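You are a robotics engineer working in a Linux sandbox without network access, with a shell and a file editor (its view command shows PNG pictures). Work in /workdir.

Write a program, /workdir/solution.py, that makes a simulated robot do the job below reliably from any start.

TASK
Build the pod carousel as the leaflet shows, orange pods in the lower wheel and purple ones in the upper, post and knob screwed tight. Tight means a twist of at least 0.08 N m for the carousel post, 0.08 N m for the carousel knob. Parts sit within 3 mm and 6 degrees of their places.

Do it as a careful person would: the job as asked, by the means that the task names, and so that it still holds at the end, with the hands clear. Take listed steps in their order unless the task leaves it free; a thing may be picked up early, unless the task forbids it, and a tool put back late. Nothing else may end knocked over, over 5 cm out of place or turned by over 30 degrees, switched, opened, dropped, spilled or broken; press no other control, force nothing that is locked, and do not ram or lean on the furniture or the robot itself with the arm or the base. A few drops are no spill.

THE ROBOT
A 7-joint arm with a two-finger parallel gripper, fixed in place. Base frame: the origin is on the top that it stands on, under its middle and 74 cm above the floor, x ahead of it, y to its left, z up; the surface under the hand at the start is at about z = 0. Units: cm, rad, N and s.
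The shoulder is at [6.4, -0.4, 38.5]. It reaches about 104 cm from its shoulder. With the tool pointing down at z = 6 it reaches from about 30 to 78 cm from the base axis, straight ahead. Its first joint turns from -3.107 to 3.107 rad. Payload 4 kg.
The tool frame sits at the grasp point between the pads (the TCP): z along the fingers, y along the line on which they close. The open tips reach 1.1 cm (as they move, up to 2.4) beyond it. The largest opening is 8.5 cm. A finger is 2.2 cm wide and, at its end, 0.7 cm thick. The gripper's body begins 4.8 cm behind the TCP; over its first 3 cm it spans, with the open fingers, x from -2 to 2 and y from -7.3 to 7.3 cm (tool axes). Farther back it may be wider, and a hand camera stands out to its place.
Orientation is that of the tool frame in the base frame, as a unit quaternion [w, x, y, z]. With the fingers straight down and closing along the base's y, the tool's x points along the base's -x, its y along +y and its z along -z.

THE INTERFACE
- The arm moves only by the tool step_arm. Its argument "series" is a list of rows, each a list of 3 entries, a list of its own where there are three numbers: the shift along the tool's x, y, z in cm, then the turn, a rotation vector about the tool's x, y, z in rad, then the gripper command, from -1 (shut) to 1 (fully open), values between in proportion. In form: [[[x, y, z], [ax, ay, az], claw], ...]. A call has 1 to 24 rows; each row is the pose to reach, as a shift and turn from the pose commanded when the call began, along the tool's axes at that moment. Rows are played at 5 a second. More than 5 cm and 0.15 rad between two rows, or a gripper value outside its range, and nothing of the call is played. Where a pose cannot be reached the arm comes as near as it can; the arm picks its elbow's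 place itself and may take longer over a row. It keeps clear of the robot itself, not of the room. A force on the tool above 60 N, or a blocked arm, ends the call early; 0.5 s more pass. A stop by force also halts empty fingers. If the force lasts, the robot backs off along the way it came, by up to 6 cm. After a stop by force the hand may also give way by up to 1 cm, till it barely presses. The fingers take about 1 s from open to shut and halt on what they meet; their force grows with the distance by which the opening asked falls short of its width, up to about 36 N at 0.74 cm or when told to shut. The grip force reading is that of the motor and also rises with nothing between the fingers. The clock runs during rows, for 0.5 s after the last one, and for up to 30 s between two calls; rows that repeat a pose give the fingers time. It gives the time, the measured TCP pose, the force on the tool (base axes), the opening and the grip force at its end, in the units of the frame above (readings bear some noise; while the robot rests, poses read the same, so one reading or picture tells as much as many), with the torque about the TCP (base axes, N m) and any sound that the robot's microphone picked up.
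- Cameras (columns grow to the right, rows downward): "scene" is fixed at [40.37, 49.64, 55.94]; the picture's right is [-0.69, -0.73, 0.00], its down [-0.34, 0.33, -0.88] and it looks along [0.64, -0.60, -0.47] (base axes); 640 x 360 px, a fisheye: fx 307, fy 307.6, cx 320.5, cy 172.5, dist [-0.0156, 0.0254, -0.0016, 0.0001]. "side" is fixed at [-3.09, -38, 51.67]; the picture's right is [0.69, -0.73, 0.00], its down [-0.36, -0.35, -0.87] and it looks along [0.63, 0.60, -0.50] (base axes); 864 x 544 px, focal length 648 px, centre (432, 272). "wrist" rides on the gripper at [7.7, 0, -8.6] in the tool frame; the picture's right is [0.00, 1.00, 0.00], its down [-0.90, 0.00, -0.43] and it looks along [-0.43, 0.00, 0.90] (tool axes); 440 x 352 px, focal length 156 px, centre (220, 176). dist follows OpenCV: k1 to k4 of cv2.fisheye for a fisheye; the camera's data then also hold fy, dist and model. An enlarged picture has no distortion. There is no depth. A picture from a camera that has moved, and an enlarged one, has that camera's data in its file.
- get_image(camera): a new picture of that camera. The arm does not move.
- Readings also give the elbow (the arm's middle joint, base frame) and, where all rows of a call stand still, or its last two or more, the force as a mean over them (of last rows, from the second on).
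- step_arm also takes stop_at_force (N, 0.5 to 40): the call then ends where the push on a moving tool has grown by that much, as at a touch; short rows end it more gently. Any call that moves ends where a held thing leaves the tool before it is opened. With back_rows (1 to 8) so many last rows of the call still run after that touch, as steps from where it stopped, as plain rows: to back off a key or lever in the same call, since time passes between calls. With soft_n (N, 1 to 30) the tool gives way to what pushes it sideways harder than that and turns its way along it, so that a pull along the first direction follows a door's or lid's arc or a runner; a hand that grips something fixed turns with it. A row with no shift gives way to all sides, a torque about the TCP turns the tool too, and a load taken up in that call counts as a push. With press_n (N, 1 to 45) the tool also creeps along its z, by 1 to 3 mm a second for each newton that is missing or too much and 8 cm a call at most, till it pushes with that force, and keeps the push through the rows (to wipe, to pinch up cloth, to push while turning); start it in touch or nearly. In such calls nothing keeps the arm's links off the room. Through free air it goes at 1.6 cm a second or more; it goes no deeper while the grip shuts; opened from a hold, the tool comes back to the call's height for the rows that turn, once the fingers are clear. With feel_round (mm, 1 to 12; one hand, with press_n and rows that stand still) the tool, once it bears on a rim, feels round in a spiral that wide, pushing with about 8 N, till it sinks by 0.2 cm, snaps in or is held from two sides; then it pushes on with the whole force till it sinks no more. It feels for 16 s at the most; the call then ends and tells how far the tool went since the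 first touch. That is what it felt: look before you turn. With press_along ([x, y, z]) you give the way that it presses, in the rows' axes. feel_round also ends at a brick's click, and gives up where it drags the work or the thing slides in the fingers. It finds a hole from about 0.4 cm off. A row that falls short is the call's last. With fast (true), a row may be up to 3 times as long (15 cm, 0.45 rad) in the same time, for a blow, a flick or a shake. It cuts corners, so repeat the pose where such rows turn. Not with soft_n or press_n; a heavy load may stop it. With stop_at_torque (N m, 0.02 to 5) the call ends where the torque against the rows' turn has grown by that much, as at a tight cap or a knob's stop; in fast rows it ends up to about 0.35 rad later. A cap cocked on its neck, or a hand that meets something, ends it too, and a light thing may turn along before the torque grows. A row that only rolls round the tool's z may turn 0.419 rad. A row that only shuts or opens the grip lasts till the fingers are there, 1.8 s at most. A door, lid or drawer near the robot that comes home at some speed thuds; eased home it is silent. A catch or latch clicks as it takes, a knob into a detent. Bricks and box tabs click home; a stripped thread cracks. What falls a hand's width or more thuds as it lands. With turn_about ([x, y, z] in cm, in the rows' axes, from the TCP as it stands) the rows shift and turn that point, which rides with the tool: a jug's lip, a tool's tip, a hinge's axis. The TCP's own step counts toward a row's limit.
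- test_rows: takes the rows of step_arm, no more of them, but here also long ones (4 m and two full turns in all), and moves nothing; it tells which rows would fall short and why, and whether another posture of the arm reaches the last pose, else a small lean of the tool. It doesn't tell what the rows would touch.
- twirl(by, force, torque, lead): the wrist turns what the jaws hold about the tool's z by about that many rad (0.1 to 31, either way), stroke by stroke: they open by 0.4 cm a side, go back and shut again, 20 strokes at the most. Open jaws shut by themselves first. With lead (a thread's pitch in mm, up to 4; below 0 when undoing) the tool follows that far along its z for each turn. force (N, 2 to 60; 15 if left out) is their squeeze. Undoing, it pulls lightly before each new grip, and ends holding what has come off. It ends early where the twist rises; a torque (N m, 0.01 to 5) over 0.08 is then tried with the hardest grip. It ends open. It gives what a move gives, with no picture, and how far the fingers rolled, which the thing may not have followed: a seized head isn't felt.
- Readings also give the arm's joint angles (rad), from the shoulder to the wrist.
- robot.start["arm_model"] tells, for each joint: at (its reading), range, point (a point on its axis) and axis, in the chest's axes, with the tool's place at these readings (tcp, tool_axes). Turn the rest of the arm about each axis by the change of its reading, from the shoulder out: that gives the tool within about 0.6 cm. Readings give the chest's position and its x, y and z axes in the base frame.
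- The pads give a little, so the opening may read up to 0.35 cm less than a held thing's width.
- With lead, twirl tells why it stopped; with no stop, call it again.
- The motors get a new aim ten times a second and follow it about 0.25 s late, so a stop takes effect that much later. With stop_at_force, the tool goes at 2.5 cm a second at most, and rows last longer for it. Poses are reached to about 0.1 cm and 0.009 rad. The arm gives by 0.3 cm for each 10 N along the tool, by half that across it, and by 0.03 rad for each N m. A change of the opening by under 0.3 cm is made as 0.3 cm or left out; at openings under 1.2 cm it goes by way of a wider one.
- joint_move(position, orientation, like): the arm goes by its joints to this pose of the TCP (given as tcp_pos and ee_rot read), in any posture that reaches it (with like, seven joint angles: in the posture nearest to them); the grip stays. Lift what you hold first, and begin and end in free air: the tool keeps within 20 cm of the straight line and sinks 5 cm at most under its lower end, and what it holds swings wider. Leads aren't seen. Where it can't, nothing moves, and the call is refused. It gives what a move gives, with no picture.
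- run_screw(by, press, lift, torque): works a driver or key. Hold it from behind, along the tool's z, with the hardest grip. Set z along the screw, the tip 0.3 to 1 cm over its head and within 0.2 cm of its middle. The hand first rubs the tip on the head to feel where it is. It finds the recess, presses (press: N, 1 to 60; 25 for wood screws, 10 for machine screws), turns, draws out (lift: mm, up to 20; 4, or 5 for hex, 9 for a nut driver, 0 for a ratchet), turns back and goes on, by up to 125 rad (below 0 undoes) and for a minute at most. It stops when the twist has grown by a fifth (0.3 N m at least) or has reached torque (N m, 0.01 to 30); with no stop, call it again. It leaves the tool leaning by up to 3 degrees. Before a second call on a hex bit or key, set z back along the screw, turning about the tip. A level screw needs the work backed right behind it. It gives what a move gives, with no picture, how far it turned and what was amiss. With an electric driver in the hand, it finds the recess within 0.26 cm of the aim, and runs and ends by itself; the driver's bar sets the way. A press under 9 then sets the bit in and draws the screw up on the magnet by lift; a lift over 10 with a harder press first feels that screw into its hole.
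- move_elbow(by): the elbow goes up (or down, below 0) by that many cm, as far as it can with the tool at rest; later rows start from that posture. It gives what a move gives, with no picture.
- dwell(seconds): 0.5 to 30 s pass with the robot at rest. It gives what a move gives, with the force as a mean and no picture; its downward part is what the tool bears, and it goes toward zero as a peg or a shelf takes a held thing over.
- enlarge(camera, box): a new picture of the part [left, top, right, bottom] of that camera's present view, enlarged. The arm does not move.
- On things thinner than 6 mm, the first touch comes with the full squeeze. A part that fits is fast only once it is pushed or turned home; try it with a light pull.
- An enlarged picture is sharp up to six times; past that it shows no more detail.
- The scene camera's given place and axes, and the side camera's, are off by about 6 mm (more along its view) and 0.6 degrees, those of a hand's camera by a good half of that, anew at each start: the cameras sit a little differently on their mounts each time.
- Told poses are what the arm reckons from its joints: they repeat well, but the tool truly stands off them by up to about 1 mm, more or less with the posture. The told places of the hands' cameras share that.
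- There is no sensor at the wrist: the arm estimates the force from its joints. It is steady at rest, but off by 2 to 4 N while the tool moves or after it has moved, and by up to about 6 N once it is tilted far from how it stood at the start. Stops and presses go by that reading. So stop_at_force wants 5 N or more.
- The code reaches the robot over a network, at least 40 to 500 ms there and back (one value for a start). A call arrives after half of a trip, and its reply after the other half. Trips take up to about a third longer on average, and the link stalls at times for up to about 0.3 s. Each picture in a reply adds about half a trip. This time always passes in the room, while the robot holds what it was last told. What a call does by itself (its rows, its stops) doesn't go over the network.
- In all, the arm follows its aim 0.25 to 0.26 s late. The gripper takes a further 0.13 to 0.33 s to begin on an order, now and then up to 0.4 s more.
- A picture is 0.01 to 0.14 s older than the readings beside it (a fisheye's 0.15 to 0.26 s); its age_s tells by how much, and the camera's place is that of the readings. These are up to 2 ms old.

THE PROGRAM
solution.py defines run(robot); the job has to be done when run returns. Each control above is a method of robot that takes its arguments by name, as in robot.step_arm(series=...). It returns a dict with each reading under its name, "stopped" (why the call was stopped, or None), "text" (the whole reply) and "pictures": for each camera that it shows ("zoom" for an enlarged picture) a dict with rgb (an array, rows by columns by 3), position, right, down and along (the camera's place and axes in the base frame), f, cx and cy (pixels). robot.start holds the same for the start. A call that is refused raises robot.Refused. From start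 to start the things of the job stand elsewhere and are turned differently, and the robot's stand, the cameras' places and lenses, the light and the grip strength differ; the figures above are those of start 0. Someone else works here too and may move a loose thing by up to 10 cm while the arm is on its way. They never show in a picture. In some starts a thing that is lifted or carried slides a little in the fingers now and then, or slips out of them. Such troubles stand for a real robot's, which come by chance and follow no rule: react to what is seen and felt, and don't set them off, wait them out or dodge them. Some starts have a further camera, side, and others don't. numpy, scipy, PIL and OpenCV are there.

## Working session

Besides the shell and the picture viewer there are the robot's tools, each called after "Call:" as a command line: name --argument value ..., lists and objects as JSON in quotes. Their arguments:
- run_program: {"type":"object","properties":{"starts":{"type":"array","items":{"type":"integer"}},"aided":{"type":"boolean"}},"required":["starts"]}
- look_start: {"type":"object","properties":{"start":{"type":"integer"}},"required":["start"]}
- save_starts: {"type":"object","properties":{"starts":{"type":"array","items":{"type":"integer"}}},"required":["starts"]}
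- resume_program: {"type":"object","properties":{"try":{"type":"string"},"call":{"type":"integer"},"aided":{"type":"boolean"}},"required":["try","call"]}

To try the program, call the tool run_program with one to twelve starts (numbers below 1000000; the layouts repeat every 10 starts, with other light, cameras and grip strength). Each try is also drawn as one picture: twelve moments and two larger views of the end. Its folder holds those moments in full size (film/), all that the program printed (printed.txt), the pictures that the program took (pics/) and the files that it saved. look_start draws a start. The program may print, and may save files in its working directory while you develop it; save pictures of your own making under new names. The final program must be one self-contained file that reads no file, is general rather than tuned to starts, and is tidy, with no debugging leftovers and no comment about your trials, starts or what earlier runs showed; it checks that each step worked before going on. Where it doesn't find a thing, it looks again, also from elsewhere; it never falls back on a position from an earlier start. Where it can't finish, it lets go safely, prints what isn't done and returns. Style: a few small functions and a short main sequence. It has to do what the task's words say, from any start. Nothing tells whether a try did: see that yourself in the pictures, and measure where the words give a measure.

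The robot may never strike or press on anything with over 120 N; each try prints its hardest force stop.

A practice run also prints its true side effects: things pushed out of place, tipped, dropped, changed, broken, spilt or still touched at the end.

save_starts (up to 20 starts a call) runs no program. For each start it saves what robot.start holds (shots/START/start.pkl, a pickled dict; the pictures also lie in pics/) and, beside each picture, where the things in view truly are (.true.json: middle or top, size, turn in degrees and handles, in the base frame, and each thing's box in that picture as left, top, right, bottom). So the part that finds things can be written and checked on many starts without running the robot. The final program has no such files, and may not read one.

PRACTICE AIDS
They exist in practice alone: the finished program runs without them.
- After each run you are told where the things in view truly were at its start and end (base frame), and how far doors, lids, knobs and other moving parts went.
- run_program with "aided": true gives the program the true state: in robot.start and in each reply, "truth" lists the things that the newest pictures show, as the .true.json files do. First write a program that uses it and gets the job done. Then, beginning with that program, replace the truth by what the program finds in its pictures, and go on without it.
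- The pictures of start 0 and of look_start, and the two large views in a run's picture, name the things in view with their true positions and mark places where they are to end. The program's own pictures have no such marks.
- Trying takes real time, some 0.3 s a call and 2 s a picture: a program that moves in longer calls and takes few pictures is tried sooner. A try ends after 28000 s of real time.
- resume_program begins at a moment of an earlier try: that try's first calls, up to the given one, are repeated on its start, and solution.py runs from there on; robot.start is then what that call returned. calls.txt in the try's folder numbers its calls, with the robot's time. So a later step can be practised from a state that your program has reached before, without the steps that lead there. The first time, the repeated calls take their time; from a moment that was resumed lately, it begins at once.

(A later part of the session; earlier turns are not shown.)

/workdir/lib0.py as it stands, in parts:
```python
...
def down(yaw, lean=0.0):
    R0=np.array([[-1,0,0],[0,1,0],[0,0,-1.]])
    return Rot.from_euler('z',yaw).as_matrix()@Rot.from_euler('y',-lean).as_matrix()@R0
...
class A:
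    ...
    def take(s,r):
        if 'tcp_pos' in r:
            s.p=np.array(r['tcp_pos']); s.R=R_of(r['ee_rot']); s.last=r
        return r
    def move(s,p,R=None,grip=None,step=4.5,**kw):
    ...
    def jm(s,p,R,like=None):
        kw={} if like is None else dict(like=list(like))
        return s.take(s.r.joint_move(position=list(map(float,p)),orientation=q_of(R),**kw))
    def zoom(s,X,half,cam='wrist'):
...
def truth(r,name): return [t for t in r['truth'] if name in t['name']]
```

View /workdir/tmp/a.png

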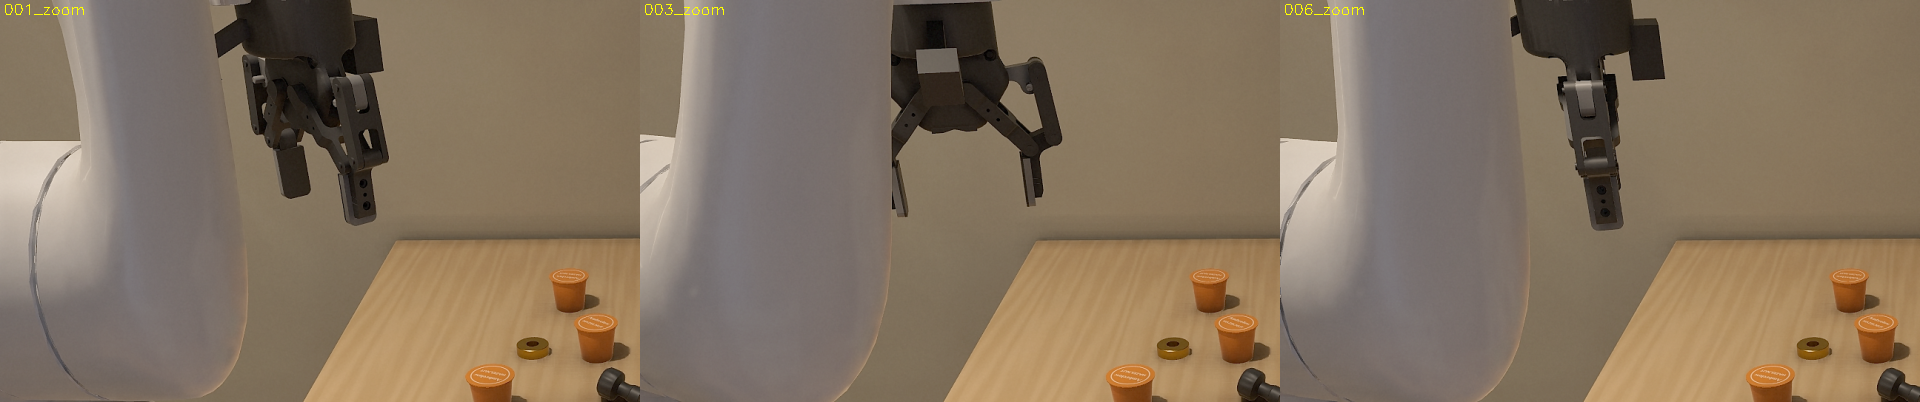

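View /workdir/tmp/b.png

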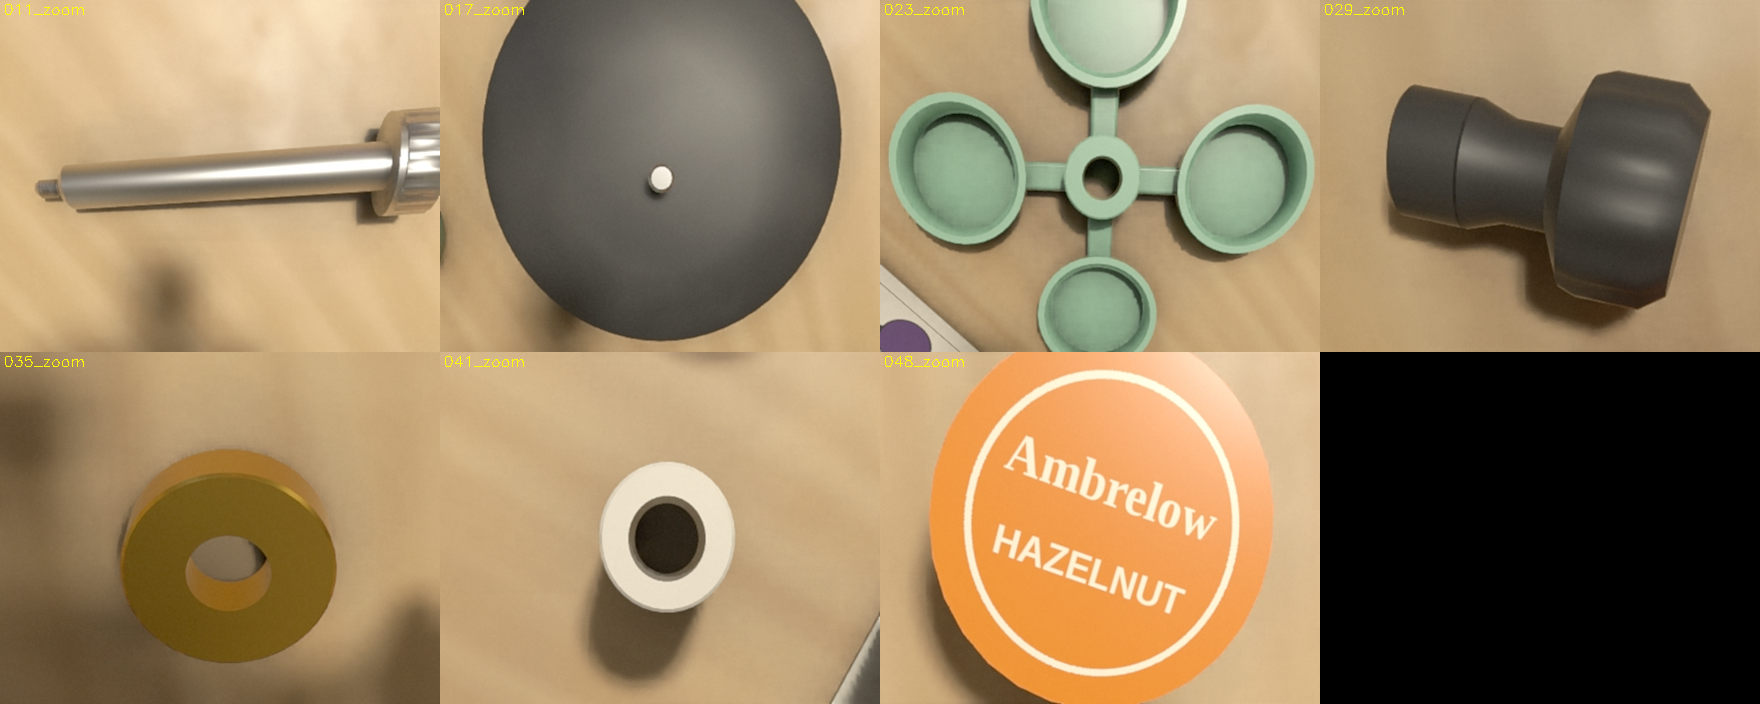

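View /workdir/tmp/c.png

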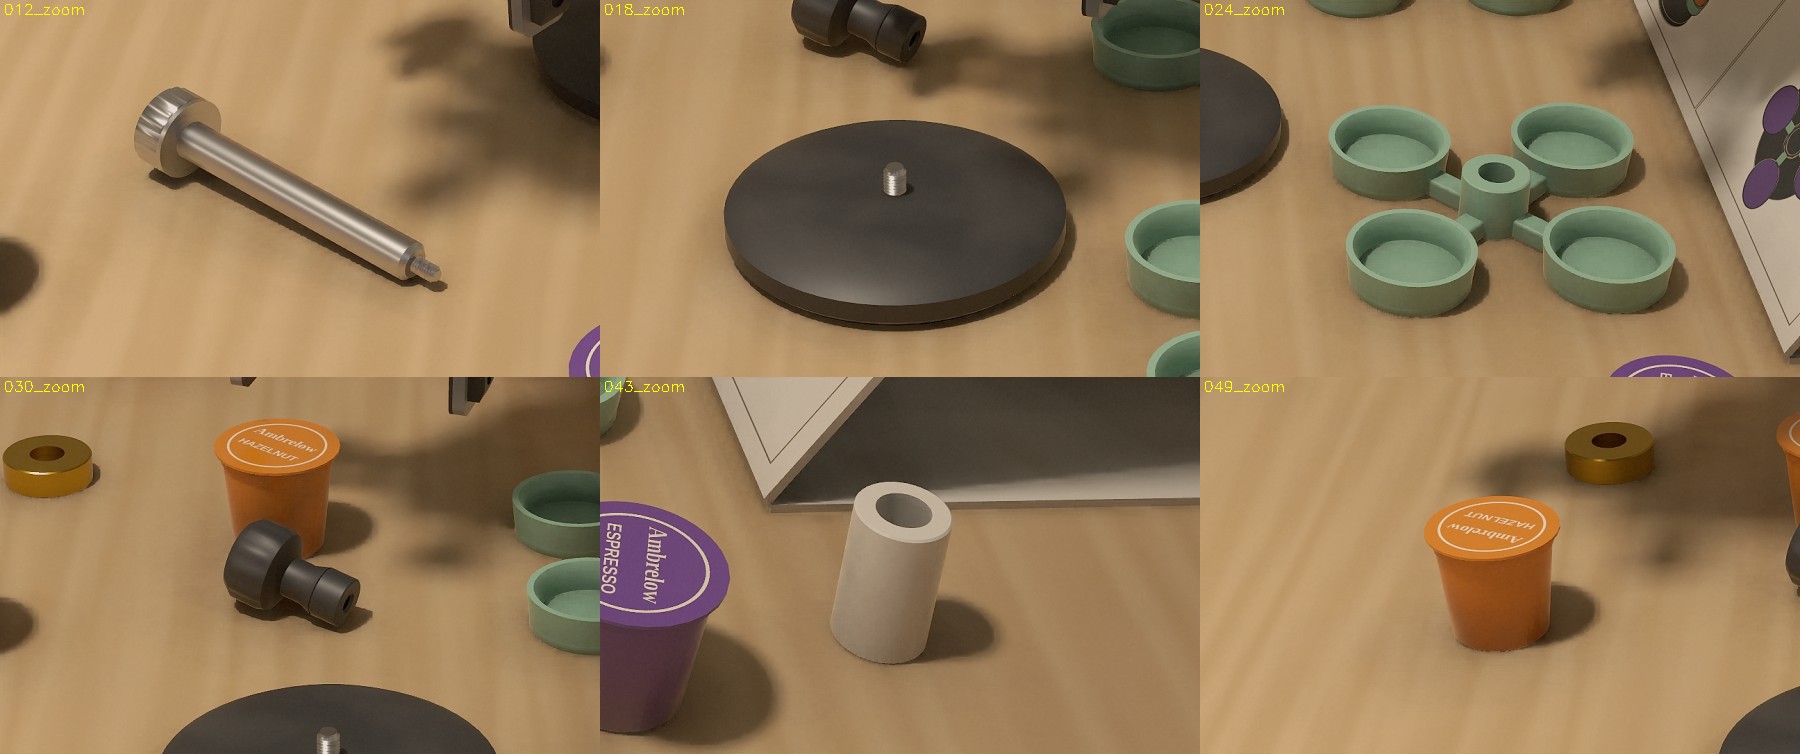

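```bash
cd /workdir; cat > dev.py <<'EOF'
import cv2,json,numpy as np
def load(path):
    P=json.load(open(path+'.json')); P={k:(np.array(v) if isinstance(v,list) else v) for k,v in P.items()}
    P['rgb']=cv2.imread(path+'.png')[:,:,::-1].copy(); return P
def proj(P,X):
    v=np.asarray(X)-P['position']; z=v@P['along']
    return np.stack([P['cx']+P['f']*(v@P['right'])/z,P['cy']+P['f']*(v@P['down'])/z],-1)
def rect(P,c,e1,e2,hw,hh,res=60,grid=True):
    a=np.arange(-hw,hw,1/res); b=np.arange(-hh,hh,1/res)
    X=np.array(c)+a[None,:,None]*np.array(e1)+b[:,None,None]*np.array(e2)
    uv=proj(P,X).astype(np.float32)-0.5
    im=cv2.remap(P['rgb'][:,:,::-1].copy(),uv[...,0],uv[...,1],cv2.INTER_CUBIC)
    im=(255*(im/255.)**0.7).astype(np.uint8)
    if grid:
        o=im.copy()
        for x in np.arange(np.ceil(-hw),hw): cv2.line(o,(int((x+hw)*res),0),(int((x+hw)*res),9999),(255,255,0),1)
        for y in np.arange(np.ceil(-hh),hh): cv2.line(o,(0,int((y+hh)*res)),(9999,int((y+hh)*res)),(255,255,0),1)
        im=cv2.addWeighted(im,.75,o,.25,0)
    return im
EOF
python3 -c "
from dev import *
p='runs/003_start0/pics/%03d_zoom'
def d(a): return np.array([np.cos(np.radians(a)),np.sin(np.radians(a)),0])
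ims=[]
P=load(p%12); ax=d(-82)*np.sin(np.radians(94))+[0,0,np.cos(np.radians(94))]; c=np.array([35.7,19.5,1.1]); e=np.cross(c-P['position'],ax); e/=np.linalg.norm(e)
a=rect(P,c,ax,e,8,2.5,100)
P=load(p%11); e=np.cross(c-P['position'],ax); e/=np.linalg.norm(e)
a2=rect(P,c,ax,e,8,2,100)
P=load(p%29); c=np.array([61.6,27.5,1.5]); ax=d(-74+180)*np.sin(np.radians(78))+[0,0,np.cos(np.radians(78))]; e=np.cross(c-P['position'],ax); e/=np.linalg.norm(e)
b=rect(P,c,ax,e,3,2.5,100)
b2=rect(load(p%35),[62.6,43.4,1.2],[1,0,0],[0,-1,0],2.5,2.5,100)
b3=rect(load(p%41),[55.5,-16.4,4.4],[1,0,0],[0,-1,0],2.5,2.5,100)
cv2.imwrite('tmp/a.png',np.vstack([a,a2,np.hstack([b,b2,b3])]))
w=rect(load(p%23),[58,2.1,1.7],[1,0,0],[0,-1,0],9,4,100)
cv2.imwrite('tmp/b.png',w)
"
```

```text
(no output)
```

View /workdir/tmp/a.png

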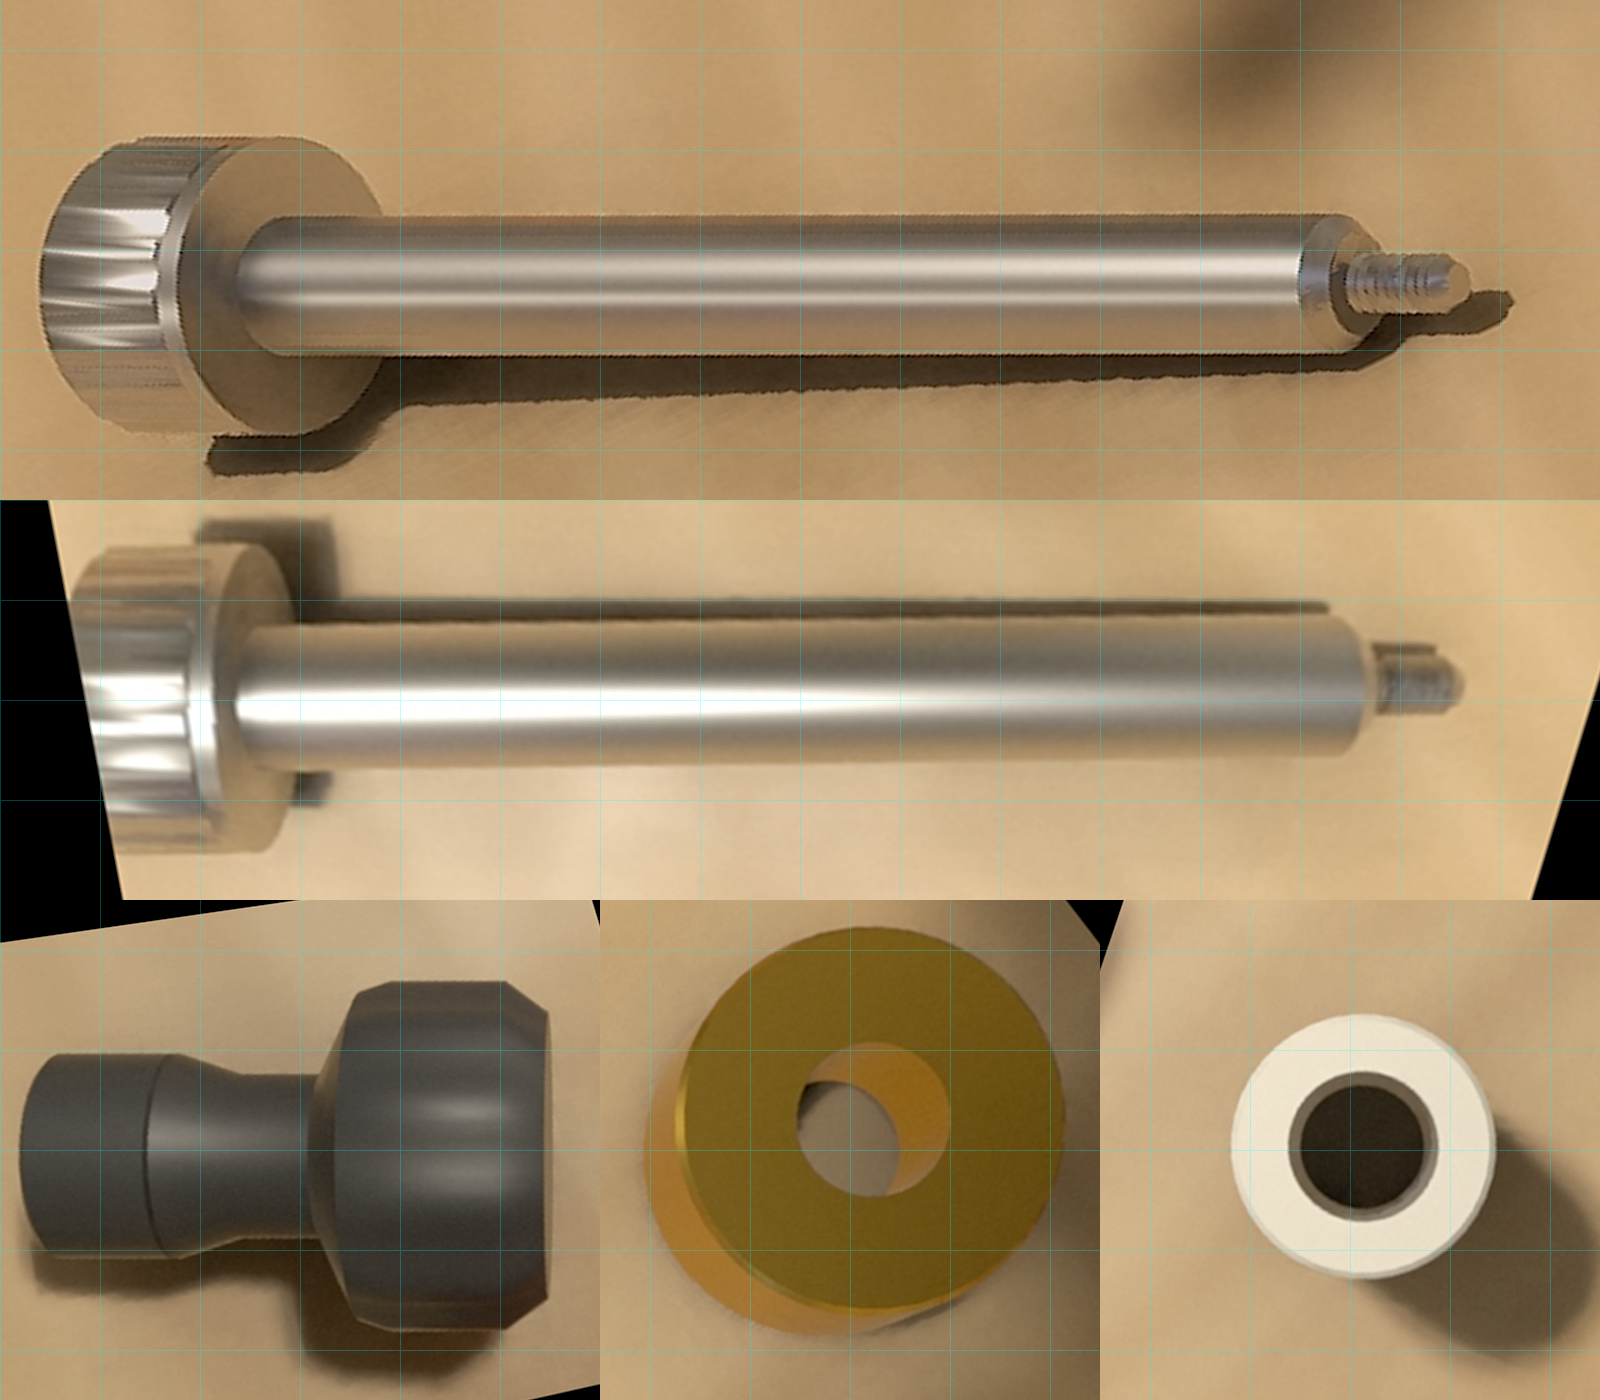

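View /workdir/tmp/b.png

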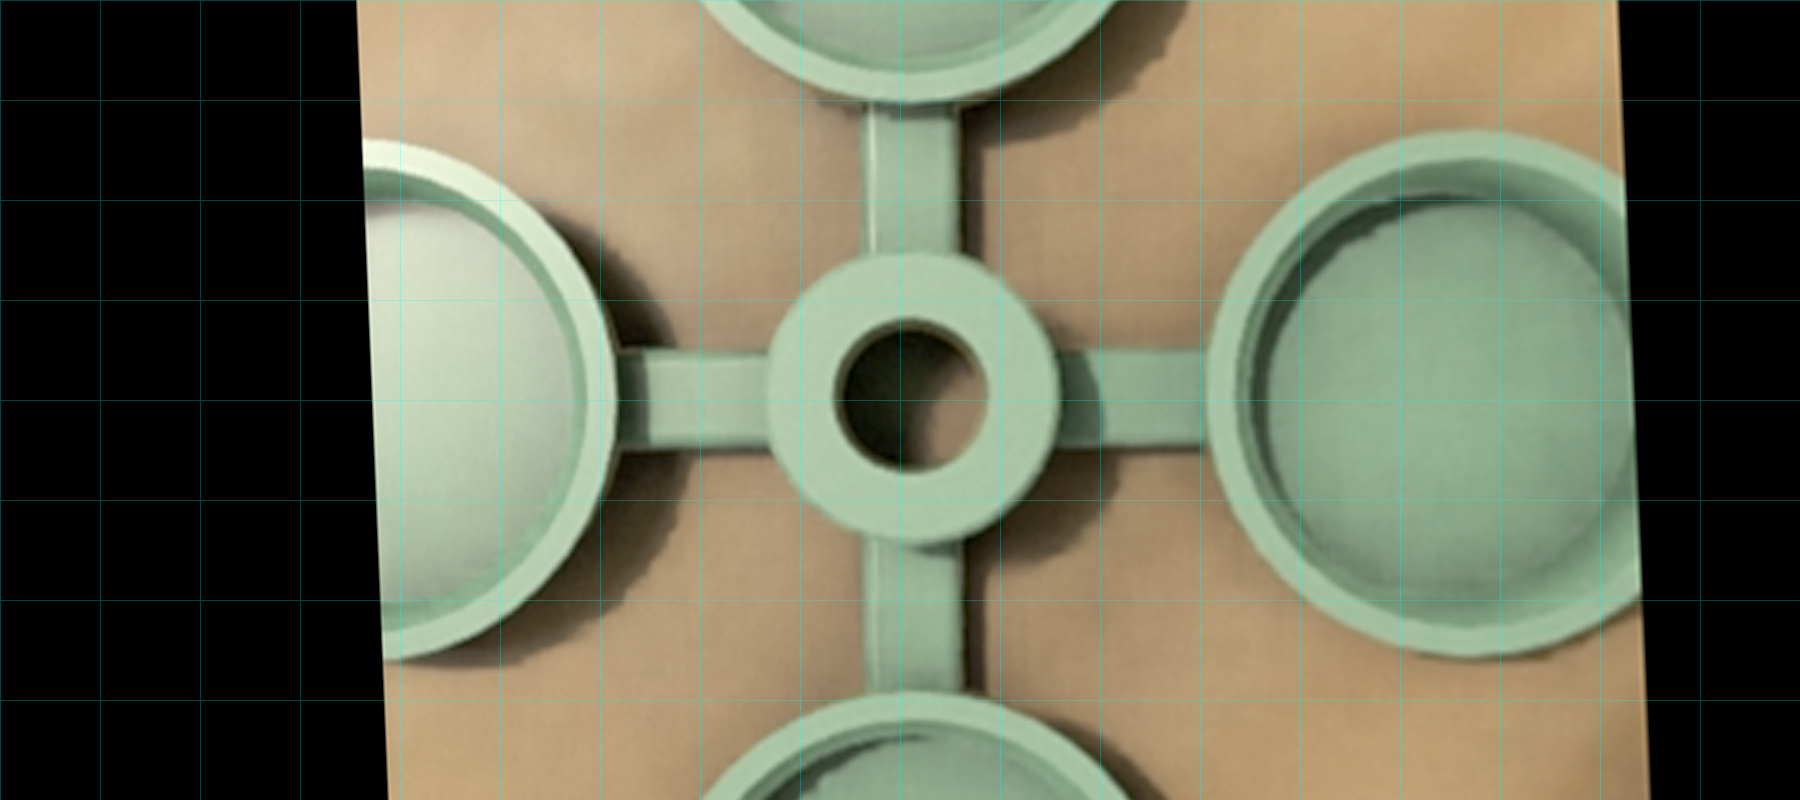

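```bash
cd /workdir; cat >> lib0.py <<'EOF'
def tip(w): return 1.1+np.sqrt(5.75**2-(3.7-(8.5-w)/2)**2)-4.4
def claw(w): return float(np.clip(w/8.5*2-1,-1,1))
def brief(r,tag=''):
    print(tag,'|',' | '.join(l for l in r['text'].split('\n') if not l.startswith(('chest','elbow'))))
def tb(r,name): 
    print('   ',[(t['name'],t['centre'],t['yaw'],t['tilt']) for t in truth(r,name)])
def setgrip(a,w,n=1):
    a.grip=claw(w); return a.take(a.r.step_arm(series=[[[0,0,0],[0,0,0],a.grip]]*n))
EOF
cat lib0.py > solution.py; cat >> solution.py <<'EOF'
def run(robot):
    a=A(robot)
    T=robot.start
    S=T['pictures']['side']['position']
    p=np.array([42,2,18.]); az=np.arctan2(p[1]-S[1],p[0]-S[0])
    a.move([42,2,25]); a.move(p,down(az+np.pi/2)); brief(a.last)
    a.zoom(a.p+[0,0,10],14,'side')
    robot.get_image(camera='wrist')
    setgrip(a,0); brief(a.last)
    a.move(p,down(az)); brief(a.last)
    a.zoom(a.p+[0,0,10],14,'side')
    robot.get_image(camera='wrist')
    for w in (1,2,3,4,5,6,7,8):
        setgrip(a,w); print(w,a.last['opening'],a.last['finger_force'],a.last['time'])
    setgrip(a,3.5)
    t=truth(T,'post')[0]; c=np.array(t['centre']); yaw=np.radians(t['yaw'])
    u=np.array([np.cos(yaw)*np.sin(np.radians(94)),np.sin(yaw)*np.sin(np.radians(94)),np.cos(np.radians(94))])
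    g=c+u*(6-6.55)
    # fingers point to the head; camera on top
    lean=np.radians(49)
    R=down(yaw,-lean); print(R)
    p=g-R@np.array([0.3,0,1.6])
    a.move([p[0],p[1],25]); brief(a.jm([p[0],p[1],22],R))
    a.move(p+[0,0,6],R); robot.get_image(camera='wrist')
    brief(a.move(p,R,step=1.5),'down'); a.zoom(g+[0,0,4],10,'side')
    brief(setgrip(a,0),'grip'); r=robot.get_image(camera='wrist'); tb(r,'post')
    brief(a.move(p+[0,0,16],R),'lift'); r=robot.get_image(camera='wrist'); tb(r,'post')
    brief(robot.dwell(seconds=1))
    ut=R.T@u; gt=R.T@(c-u*6.55-p); print(ut,gt)
    phi=np.arccos(-ut[2])
    R2=down(np.radians(-60),phi); print(R2@ut)
    base=np.array([40,15,0.]); p2=base-R2@gt
    brief(a.move(p2+[0,0,10],R2),'over'); r=robot.get_image(camera='wrist'); tb(r,'post')
    brief(a.move(p2+[0,0,1],R2),'over')
    brief(a.move(p2-[0,0,0.5],R2,step=0.2,stop_at_force=6),'set'); r=robot.get_image(camera='wrist'); tb(r,'post');a.zoom(base+[0,0,8],10,'side')
    brief(setgrip(a,4),'open'); 
    brief(a.move(a.p-a.R[:,2]*8),'back'); r=robot.get_image(camera='wrist'); tb(r,'post')
    a.move(a.p+[0,0,10]); R3=down(0); a.move([40,15,22],R3); r=robot.get_image(camera='wrist'); tb(r,'post')
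EOF
```

```text
(no output)
```

Call:
run_program --starts '[0]' --aided true

```text
start 0: the program ran to its end; ended at 62 s after 40 calls; force stops 0; side effects: none; picture: runs/004_start0/film.png
truly, at the start (base frame, cm): carousel foot middle [52.9, 17.2, 1.4], turned -134.0 degrees; brass bearing middle [62.6, 43.4, 0.6], turned 23.0 degrees; spacer sleeve middle [55.5, -16.4, 2.2], turned 103.0 degrees; pod wheel middle [74.3, 18.4, 1.2], turned -90.0 degrees; hazelnut coffee pod middle [86.8, 36.0, 2.2], turned 4.0 degrees; hazelnut coffee pod middle [74.7, 50.1, 2.2], turned 119.0 degrees; hazelnut coffee pod middle [67.1, 37.2, 2.2], turned -85.0 degrees; hazelnut coffee pod middle [50.5, 35.8, 2.2], turned 111.0 degrees; pod wheel middle [58.0, 2.1, 1.2], turned -90.0 degrees; espresso coffee pod middle [35.3, 1.3, 2.2], turned -113.0 degrees; espresso coffee pod middle [48.5, -12.1, 2.2], turned -151.0 degrees; espresso coffee pod middle [25.0, 25.5, 2.2], turned -85.0 degrees; espresso coffee pod middle [30.3, -9.3, 2.2], turned 129.0 degrees; carousel post middle [35.7, 19.5, 1.1], turned -82.0 degrees; carousel knob middle [61.6, 27.5, 1.5], turned -74.0 degrees
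truly, at the end (base frame, cm): carousel foot middle [52.9, 17.2, 1.4], turned -134.0 degrees; brass bearing middle [62.6, 43.4, 0.6], turned 23.0 degrees; spacer sleeve middle [55.5, -16.4, 2.2], turned 103.0 degrees; pod wheel middle [74.3, 18.4, 1.2], turned -90.0 degrees; hazelnut coffee pod middle [86.8, 36.0, 2.2], turned 4.0 degrees; hazelnut coffee pod middle [74.7, 50.1, 2.2], turned 119.0 degrees; hazelnut coffee pod middle [67.1, 37.2, 2.2], turned -85.0 degrees; hazelnut coffee pod middle [50.5, 35.8, 2.2], turned 111.0 degrees; pod wheel middle [58.0, 2.1, 1.2], turned -90.0 degrees; espresso coffee pod middle [35.3, 1.3, 2.2], turned -113.0 degrees; espresso coffee pod middle [48.5, -12.1, 2.2], turned -151.0 degrees; espresso coffee pod middle [25.0, 25.5, 2.2], turned -85.0 degrees; espresso coffee pod middle [30.3, -9.3, 2.2], turned 129.0 degrees; carousel post middle [40.1, 14.5, 6.5], turned 109.0 degrees; carousel knob middle [61.6, 27.5, 1.5], turned -74.0 degrees; thumb nut middle [18.4, -11.3, 0.7], turned 45.0 degrees
0.685, 0.269] | contact_force: [-2.8, 3.6, -2.3] | mean force: [-2.8, 3.56, -2.35] | torque: [-0.38, -0.25, -0.49] | opening: 1.36 | finger_force: 35.5 | joint angles: [-0.808, 1.105, -1.012, 2.222, 0.094, 0.354, 1.682]
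[-7.07106781e-01 -2.49610954e-17 -7.07106781e-01] [ 4.54264069e+00 -2.33580172e-16  5.84264069e+00]
[-5.71725150e-17  8.23803206e-17  1.00000000e+00]
over | time: 47.7 | tcp_pos: [39.6, 15.77, 17.29] | ee_rot: [0.33, 0.464, 0.8, -0.187] | contact_force: [1.6, -2.9, -1.8] | torque: [0.19, 0.29, 0.13] | opening: 1.36 | finger_force: 35.6 | joint angles: [1.031, 0.777, 0.061, 1.981, 0.815, 0.967, 0.436] | joints allow a turn about the tool's z of: [5.411, -2.967]
    [('carousel post', [40.3, 14.5, 16.4], 108.0, 1)]
over | time: 49.4 | tcp_pos: [39.52, 15.79, 8.29] | ee_rot: [0.333, 0.462, 0.799, -0.193] | contact_force: [1.3, -5.6, -2.1] | torque: [0.67, 0.21, 0.4] | opening: 1.36 | finger_force: 35.3 | joint angles: [1.059, 1.007, 0.093, 1.946, 0.883, 0.831, 0.279] | joints allow a turn about the tool's z of: [5.236, -2.967]
STOP stopped in row 8: the force on the tool changed by as much as was asked; the commanded pose now lies on the row's line, as far along as the tool got
set | time: 51.8 | tcp_pos: [39.53, 15.8, 7.43] | ee_rot: [0.333, 0.459, 0.802, -0.191] | contact_force: [0.6, -5.0, 0.3] | torque: [0.6, 0.19, 0.35] | opening: 1.36 | finger_force: 35.8 | joint angles: [1.063, 1.026, 0.098, 1.944, 0.897, 0.812, 0.265] | joints allow a turn about the tool's z of: [5.236, -3.142] | stopped in row 8: the force on the tool changed by as much as was asked; the commanded pose now lies on the row's line, as far along as the tool got
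    [('carousel post', [40.2, 14.5, 6.5], 109.0, 0)]
open | time: 54.5 | tcp_pos: [39.53, 15.8, 7.42] | ee_rot: [0.332, 0.459, 0.801, -0.191] | contact_force: [0.9, -5.1, 0.0] | mean force: [0.88, -5.03, -0.01] | torque: [0.65, 0.21, 0.35] | opening: 4.01 | finger_force: 0.1 | joint angles: [1.063, 1.026, 0.098, 1.944, 0.897, 0.812, 0.265] | joints allow a turn about the tool's z of: [5.236, -3.142]
back | time: 55.9 | tcp_pos: [36.66, 20.73, 13.09] | ee_rot: [0.333, 0.458, 0.802, -0.19] | contact_force: [1.7, -3.8, -1.3] | torque: [0.4, 0.23, 0.18] | opening: 4.01 | finger_force: 0.1 | joint angles: [1.115, 0.908, 0.009, 1.874, 0.764, 1.014, 0.358] | joints allow a turn about the tool's z of: [5.236, -2.967]
    [('carousel post', [40.1, 14.5, 6.5], 109.0, 0)]
    [('carousel post', [40.1, 14.5, 6.5], 109.0, 0)]
```

```bash
cd /workdir; cut -c1-330 runs/004_start0/printed.txt | head -24; cd runs/004_start0/pics; ls *.png | tr '\n' ' '; cd /workdir; python3 -c "
from dev import *
import glob
Z=sorted(glob.glob('runs/004_start0/pics/*zoom.png'))
P=load(Z[0][:-4]); S=P['position']; p=np.array([42,2,18.]); az=np.arctan2(p[1]-S[1],p[0]-S[0]); e=np.array([np.sin(az),-np.cos(az),0])
a=rect(P,p+[0,0,10],e,[0,0,-1],11,14,30)
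b=rect(load(Z[1][:-4]),p+[0,0,10],e,[0,0,-1],11,14,30)
c=cv2.resize(cv2.imread(Z[2]),(640,403)); d=cv2.resize(cv2.imread(Z[3]),(640,437))
cv2.imwrite('tmp/a.png',np.hstack([a,b,np.vstack([c,d])]))
"
```

```text
 | time: 5.7 | tcp_pos: [41.92, 2.06, 20.73] | ee_rot: [0.002, -0.643, 0.766, -0.003] | contact_force: [-0.2, -0.5, -0.5] | torque: [0.26, -0.03, -0.06] | opening: 8.53 | finger_force: 0.0 | joint angles: [-0.613, 1.63, -2.087, 2.063, 1.372, 2.053, 3.056] | out of reach, approached as far as the arm can: row 11 (row 11: joint 6,
 | time: 8.9 | tcp_pos: [41.88, 2.1, 20.74] | ee_rot: [0.0, -0.643, 0.765, -0.003] | contact_force: [-0.2, -0.5, -0.4] | mean force: [-0.2, -0.43, -0.52] | torque: [0.24, -0.01, -0.05] | opening: 0.0 | finger_force: 29.0 | joint angles: [-0.611, 1.627, -2.086, 2.061, 1.37, 2.053, 3.056] | joints allow a turn about the tool's z o
 | time: 11.0 | tcp_pos: [42.09, 2.02, 17.99] | ee_rot: [-0.001, -0.355, 0.935, 0.0] | contact_force: [-0.9, -0.2, -0.3] | torque: [0.1, -0.17, -0.06] | opening: 0.0 | finger_force: 28.6 | joint angles: [-0.726, 1.435, -1.777, 2.075, 1.349, 1.684, 2.491] | joints allow a turn about the tool's z of: [6.283, -0.524]
1 0.99 0.1 13.7
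2 2.01 0.2 15.2
3 2.99 0.0 16.6
4 4.01 0.0 18.1
5 5.0 0.1 19.5
6 5.98 0.1 21.1
7 7.0 0.0 22.6
8 7.99 0.0 24.1
[[-0.09130577  0.99026807 -0.10503527]
 [ 0.64967431  0.1391731   0.7473648 ]
 [ 0.75470958  0.         -0.65605903]]
 | time: 33.4 | tcp_pos: [35.77, 18.69, 22.04] | ee_rot: [-0.313, 0.596, 0.688, 0.272] | contact_force: [-2.4, 3.7, -0.4] | torque: [-0.41, -0.14, -0.43] | opening: 3.54 | finger_force: 0.1 | joint angles: [-0.852, 1.007, -1.105, 2.21, 0.021, 0.447, 1.669]
down | time: 37.2 | tcp_pos: [35.81, 18.61, 2.29] | ee_rot: [-0.312, 0.598, 0.686, 0.273] | contact_force: [-0.4, 1.0, 9.0] | torque: [-0.28, -0.25, -0.2] | opening: 3.54 | finger_force: 0.6 | joint angles: [-0.717, 1.464, -0.754, 2.108, 0.278, 0.157, 1.824] | joints allow a turn about the tool's z of: [6.283, -2.269]
grip | time: 39.6 | tcp_pos: [36.04, 18.62, 2.36] | ee_rot: [-0.31, 0.599, 0.687, 0.271] | contact_force: [1.0, 2.2, 11.8] | mean force: [0.45, 1.85, 10.8] | torque: [-0.43, -0.25, -0.32] | opening: 1.36 | finger_force: 36.1 | joint angles: [-0.712, 1.456, -0.756, 2.107, 0.274, 0.159, 1.819] | joints allow a turn about the tool'
    [('carousel post', [35.9, 19.6, 1.1], -12.0, 94)]
lift | time: 41.9 | tcp_pos: [35.6, 18.61, 17.69] | ee_rot: [-0.314, 0.6, 0.685, 0.269] | contact_force: [-2.7, 3.2, -2.7] | torque: [-0.27, -0.22, -0.49] | opening: 1.36 | finger_force: 36.1 | joint angles: [-0.806, 1.1, -1.012, 2.224, 0.091, 0.354, 1.684] | joints allow a turn about the tool's z of: [6.109, -2.443]
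    [('carousel post', [35.5, 19.5, 16.4], -12.0, 94)]
 | time: 44.3 | tcp_pos: [35.65, 18.59, 17.63] | ee_rot: [-0.313, 0.6, 0.685, 0.269] | contact_force: [-2.8, 3.6, -2.3] | mean force: [-2.8, 3.56, -2.35] | torque: [-0.38, -0.25, -0.49] | opening: 1.36 | finger_force: 35.5 | joint angles: [-0.808, 1.105, -1.012, 2.222, 0.094, 0.354, 1.682]
[-7.07106781e-01 -2.49610954e-17 -7.07106781e-01] [ 4.54264069e+00 -2.33580172e-16  5.84264069e+00]
[-5.71725150e-17  8.23803206e-17  1.00000000e+00]
over | time: 47.7 | tcp_pos: [39.6, 15.77, 17.29] | ee_rot: [0.33, 0.464, 0.8, -0.187] | contact_force: [1.6, -2.9, -1.8] | torque: [0.19, 0.29, 0.13] | opening: 1.36 | finger_force: 35.6 | joint angles: [1.031, 0.777, 0.061, 1.981, 0.815, 0.967, 0.436] | joints allow a turn about the tool's z of: [5.411, -2.967]
000_scene.png 000_side.png 000_wrist.png 004_zoom.png 005_wrist.png 009_zoom.png 010_wrist.png 027_wrist.png 029_zoom.png 032_wrist.png 034_wrist.png 038_wrist.png 041_wrist.png 042_zoom.png 046_wrist.png 050_wrist.png 
```

View /workdir/tmp/a.png

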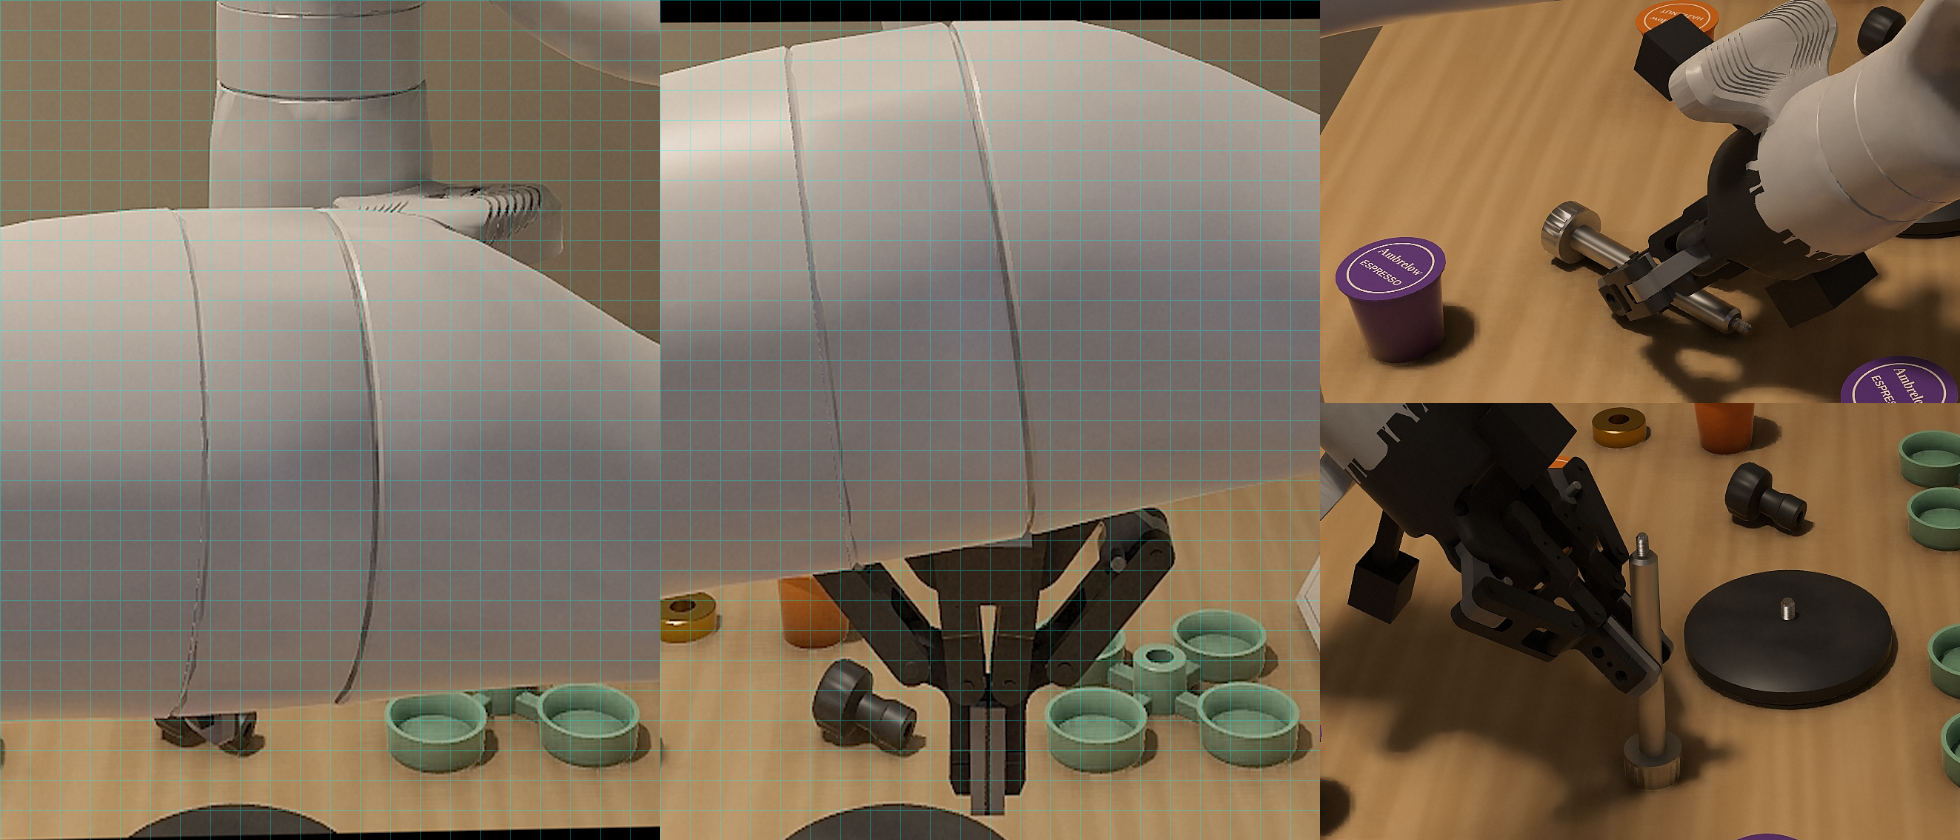

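```bash
cd /workdir; cat >> lib0.py <<'EOF'
def ik(p,R):
    w=np.asarray(p)-30.95*R[:,2]-[6.0,0,38.5]
    j1=np.arctan2(w[1],w[0]); r=np.hypot(w[0],w[1]); d=np.linalg.norm(w)
    j4=np.arccos(np.clip((d*d-42.08**2-31.43**2)/(2*42.08*31.43),-1,1))
    j2=np.arctan2(r,w[2])-np.arctan2(31.43*np.sin(j4),42.08+31.43*np.cos(j4))
    M=Rot.from_euler('ZY',[j1,j2+j4]).as_matrix().T@R@np.diag([-1,-1,1])
    j5=-np.arctan2(M[1,2],M[0,2]); j6=np.arccos(M[2,2]); j7=-np.arctan2(M[2,1],-M[2,0])
    return np.array([j1,j2,0,j4,j5,j6,j7])
def brief(r,tag=''):
    print(tag,'|',' | '.join(l.replace('contact_','').replace('joint angles','j') for l in r['text'].split('\n') if not l.startswith(('chest','elbow','ee_rot','joints allow','mean force'))))
EOF
cat lib0.py > solution.py; cat >> solution.py <<'EOF'
def run(robot):
    a=A(robot)
    T=robot.start
    brief(T); a.grip=claw(4)
    t=truth(robot.get_image(camera='wrist'),'post')[0]; c=np.array(t['centre']); 
    R=down(np.radians(200)); p=np.array([c[0],c[1],22]); print(ik(p,R))
    brief(a.jm(p,R,ik(p,R)))
    brief(a.move(p)); a.zoom([c[0],c[1],12],3)
    p[2]=10.5; brief(a.move(p,R,step=2)); brief(setgrip(a,0),'grip'); r=robot.get_image(camera='wrist'); tb(r,'post')
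    brief(a.move(p+[0,0,6],R)); r=robot.get_image(camera='wrist'); tb(r,'post')
    off=np.array(truth(r,'post')[0]['centre'])-a.p
    f=np.array([52.9,17.2,2.8+6.55])-off+[0.15,0,0]
    a.move(f+[0,0,2],R); brief(a.move(f+[0,0,.5],R)); r=robot.get_image(camera='wrist'); tb(r,'post'); a.zoom([52.9,17.2,4],4,'side')
    brief(a.move(f-[0,0,1],R,step=0.15,stop_at_force=6),'touch'); r=robot.get_image(camera='wrist'); tb(r,'post')
    brief(a.take(robot.step_arm(series=[[[0,0,0],[0,0,0],-1]]*3,press_n=10,feel_round=4)),'feel'); r=robot.get_image(camera='wrist'); tb(r,'post'); a.zoom([52.9,17.2,4],4,'side')
    for k in range(3):
        brief(a.take(robot.twirl(by=31,force=20,torque=0.15,lead=1.25)),'twirl'); r=robot.get_image(camera='wrist'); tb(r,'carousel'); a.zoom([52.9,17.2,4],4,'side')
    a.grip=claw(4)
    a.move(a.p+[0,0,12]); 
    S=T['pictures']['side']['position']
    p=np.array([55,0,18.]); az=np.arctan2(p[1]-S[1],p[0]-S[0])
    R=down(az+np.pi/2); brief(a.jm(p+[0,0,8],R,ik(p+[0,0,8],R)));a.move(p,R)
    a.zoom(a.p+[0,0,10],14,'side')
    robot.get_image(camera='wrist')
    brief(a.move(p,down(az+np.pi)))
    a.zoom(a.p+[0,0,10],14,'side')
    for yy in (-15,15):
        p=np.array([34,yy,30.]); R=down(np.radians(180)); a.move(a.p+[0,0,5]); brief(a.jm(p,R,ik(p,R))); a.move(p,down(np.radians(180),np.radians(15)))
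        R=down(np.radians(90)); brief(a.move(p,R)); robot.get_image(camera='wrist')
EOF
```

```text
(no output)
```

Call:
resume_program --try "runs/004_start0" --call 49 --aided true

```text
refused: call: 1 to 40 in that try
```

```bash
cd /workdir; cat runs/004_start0/calls.txt | tr '\n' ';'
```

```text
1 2.2 s step_arm;2 5.7 s step_arm;3 6.0 s enlarge;4 6.5 s get_image;5 8.9 s step_arm;6 11.0 s step_arm;7 11.4 s enlarge;8 11.9 s get_image;9 13.7 s step_arm;10 15.2 s step_arm;11 16.6 s step_arm;12 18.1 s step_arm;13 19.5 s step_arm;14 21.1 s step_arm;15 22.6 s step_arm;16 24.1 s step_arm;17 25.7 s step_arm;18 28.3 s step_arm;19 33.4 s joint_move;20 35.1 s step_arm;21 35.4 s get_image;22 37.2 s step_arm;23 37.5 s enlarge;24 39.6 s step_arm;25 40.1 s get_image;26 41.9 s step_arm;27 42.3 s get_image;28 44.3 s dwell;29 47.7 s step_arm;30 48.0 s get_image;31 49.4 s step_arm;32 51.8 s step_arm;33 52.1 s get_image;34 52.7 s enlarge;35 54.5 s step_arm;36 55.9 s step_arm;37 56.2 s get_image;38 58.0 s step_arm;39 61.0 s step_arm;40 61.4 s get_image;
```

Call:
resume_program --try "runs/004_start0" --call 40 --aided true

```text
start 0: the program crashed; ended at 80 s after 12 calls; force stops 0; side effects: car post is still touched; picture: runs/005_start0/film.png
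truly, at the start (base frame, cm): carousel foot middle [52.9, 17.2, 1.4], turned -134.0 degrees; brass bearing middle [62.6, 43.4, 0.6], turned 23.0 degrees; spacer sleeve middle [55.5, -16.4, 2.2], turned 103.0 degrees; pod wheel middle [74.3, 18.4, 1.2], turned -90.0 degrees; hazelnut coffee pod middle [86.8, 36.0, 2.2], turned 4.0 degrees; hazelnut coffee pod middle [74.7, 50.1, 2.2], turned 119.0 degrees; hazelnut coffee pod middle [67.1, 37.2, 2.2], turned -85.0 degrees; hazelnut coffee pod middle [50.5, 35.8, 2.2], turned 111.0 degrees; pod wheel middle [58.0, 2.1, 1.2], turned -90.0 degrees; espresso coffee pod middle [35.3, 1.3, 2.2], turned -113.0 degrees; espresso coffee pod middle [48.5, -12.1, 2.2], turned -151.0 degrees; espresso coffee pod middle [25.0, 25.5, 2.2], turned -85.0 degrees; espresso coffee pod middle [30.3, -9.3, 2.2], turned 129.0 degrees; carousel post middle [35.7, 19.5, 1.1], turned -82.0 degrees; carousel knob middle [61.6, 27.5, 1.5], turned -74.0 degrees
truly, at the end (base frame, cm): carousel foot middle [52.9, 17.2, 1.4], turned -134.0 degrees; brass bearing middle [62.6, 43.4, 0.6], turned 23.0 degrees; spacer sleeve middle [55.5, -16.4, 2.2], turned 103.0 degrees; pod wheel middle [74.3, 18.4, 1.2], turned -90.0 degrees; hazelnut coffee pod middle [86.8, 36.0, 2.2], turned 4.0 degrees; hazelnut coffee pod middle [74.7, 50.1, 2.2], turned 119.0 degrees; hazelnut coffee pod middle [67.1, 37.2, 2.2], turned -85.0 degrees; hazelnut coffee pod middle [50.5, 35.8, 2.2], turned 111.0 degrees; pod wheel middle [58.0, 2.1, 1.2], turned -90.0 degrees; espresso coffee pod middle [35.3, 1.3, 2.2], turned -113.0 degrees; espresso coffee pod middle [48.5, -12.1, 2.2], turned -151.0 degrees; espresso coffee pod middle [25.0, 25.5, 2.2], turned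 -85.0 degrees; espresso coffee pod middle [30.3, -9.3, 2.2], turned 129.0 degrees; carousel post middle [53.0, 17.3, 9.9], turned 109.0 degrees; carousel knob middle [61.6, 27.5, 1.5], turned -74.0 degrees; carousel leaflet middle [79.6, -3.2, 13.3], turned -135.0 degrees
 | taken
[ 0.40205692  0.41267504  0.          2.03180916 -0.          0.69710846
 -0.05299107]
 | time: 69.4 | tcp_pos: [40.11, 14.45, 21.97] | force: [-0.7, -0.1, -0.7] | torque: [0.12, -0.17, -0.11] | opening: 4.01 | finger_force: 0.0 | j: [0.396, 0.414, -0.003, 2.03, 0.003, 0.702, -0.049]
 | time: 70.5 | tcp_pos: [40.11, 14.62, 22.07] | force: [-0.7, -0.7, -0.6] | torque: [0.24, -0.17, -0.1] | opening: 4.01 | finger_force: 0.0 | j: [0.4, 0.412, -0.003, 2.026, 0.005, 0.705, -0.052]
 | time: 73.1 | tcp_pos: [39.99, 14.42, 10.39] | force: [-0.6, -1.0, 0.9] | torque: [0.22, -0.09, 0.02] | opening: 4.01 | finger_force: 0.2 | j: [0.391, 0.686, -0.005, 2.122, 0.003, 0.332, -0.052]
grip | time: 74.9 | tcp_pos: [40.07, 14.46, 10.46] | force: [-0.5, -0.3, 0.5] | torque: [0.08, -0.03, -0.04] | opening: 1.39 | finger_force: 35.4 | j: [0.393, 0.684, -0.005, 2.121, 0.003, 0.333, -0.054]
    [('carousel post', [40.1, 14.5, 6.5], 109.0, 0)]
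 | time: 76.7 | tcp_pos: [40.09, 14.48, 16.53] | force: [0.8, 0.0, -2.2] | torque: [0.04, 0.14, -0.05] | opening: 1.39 | finger_force: 36.6 | j: [0.389, 0.532, -0.009, 2.087, 0.003, 0.52, -0.054]
    [('carousel post', [40.2, 14.5, 12.6], 109.0, 0)]
 | time: 79.8 | tcp_pos: [52.88, 17.24, 13.77] | force: [-0.4, -1.9, -1.1] | torque: [0.39, -0.11, -0.1] | opening: 1.39 | finger_force: 35.8 | j: [0.347, 0.775, -0.007, 1.655, 0.01, 0.712, -0.005]
    [('carousel post', [53.0, 17.3, 9.9], 109.0, 0)]
Traceback (most recent call last):
  File "solution.py", line 73, in run
    a.move(f+[0,0,2],R); brief(a.move(f+[0,0,.5],R)); r=robot.get_image(camera='wrist'); tb(r,'post'); a.zoom([52.9,17.2,4],4,'side')
                                                                                                       ~~~~~~^^^^^^^^^^^^^^^^^^^^^^^^
  File "solution.py", line 37, in zoom
    P=s.r.start['pictures'][cam]; c,a,rt,dn,f,cx,cy=[P[k] for k in ('position','along','right','down','f','cx','cy')]; H,W=P['rgb'].shape[:2]
      ~~~~~~~~~~~~~~~~~~~~~^^^^^
KeyError: 'side'
```

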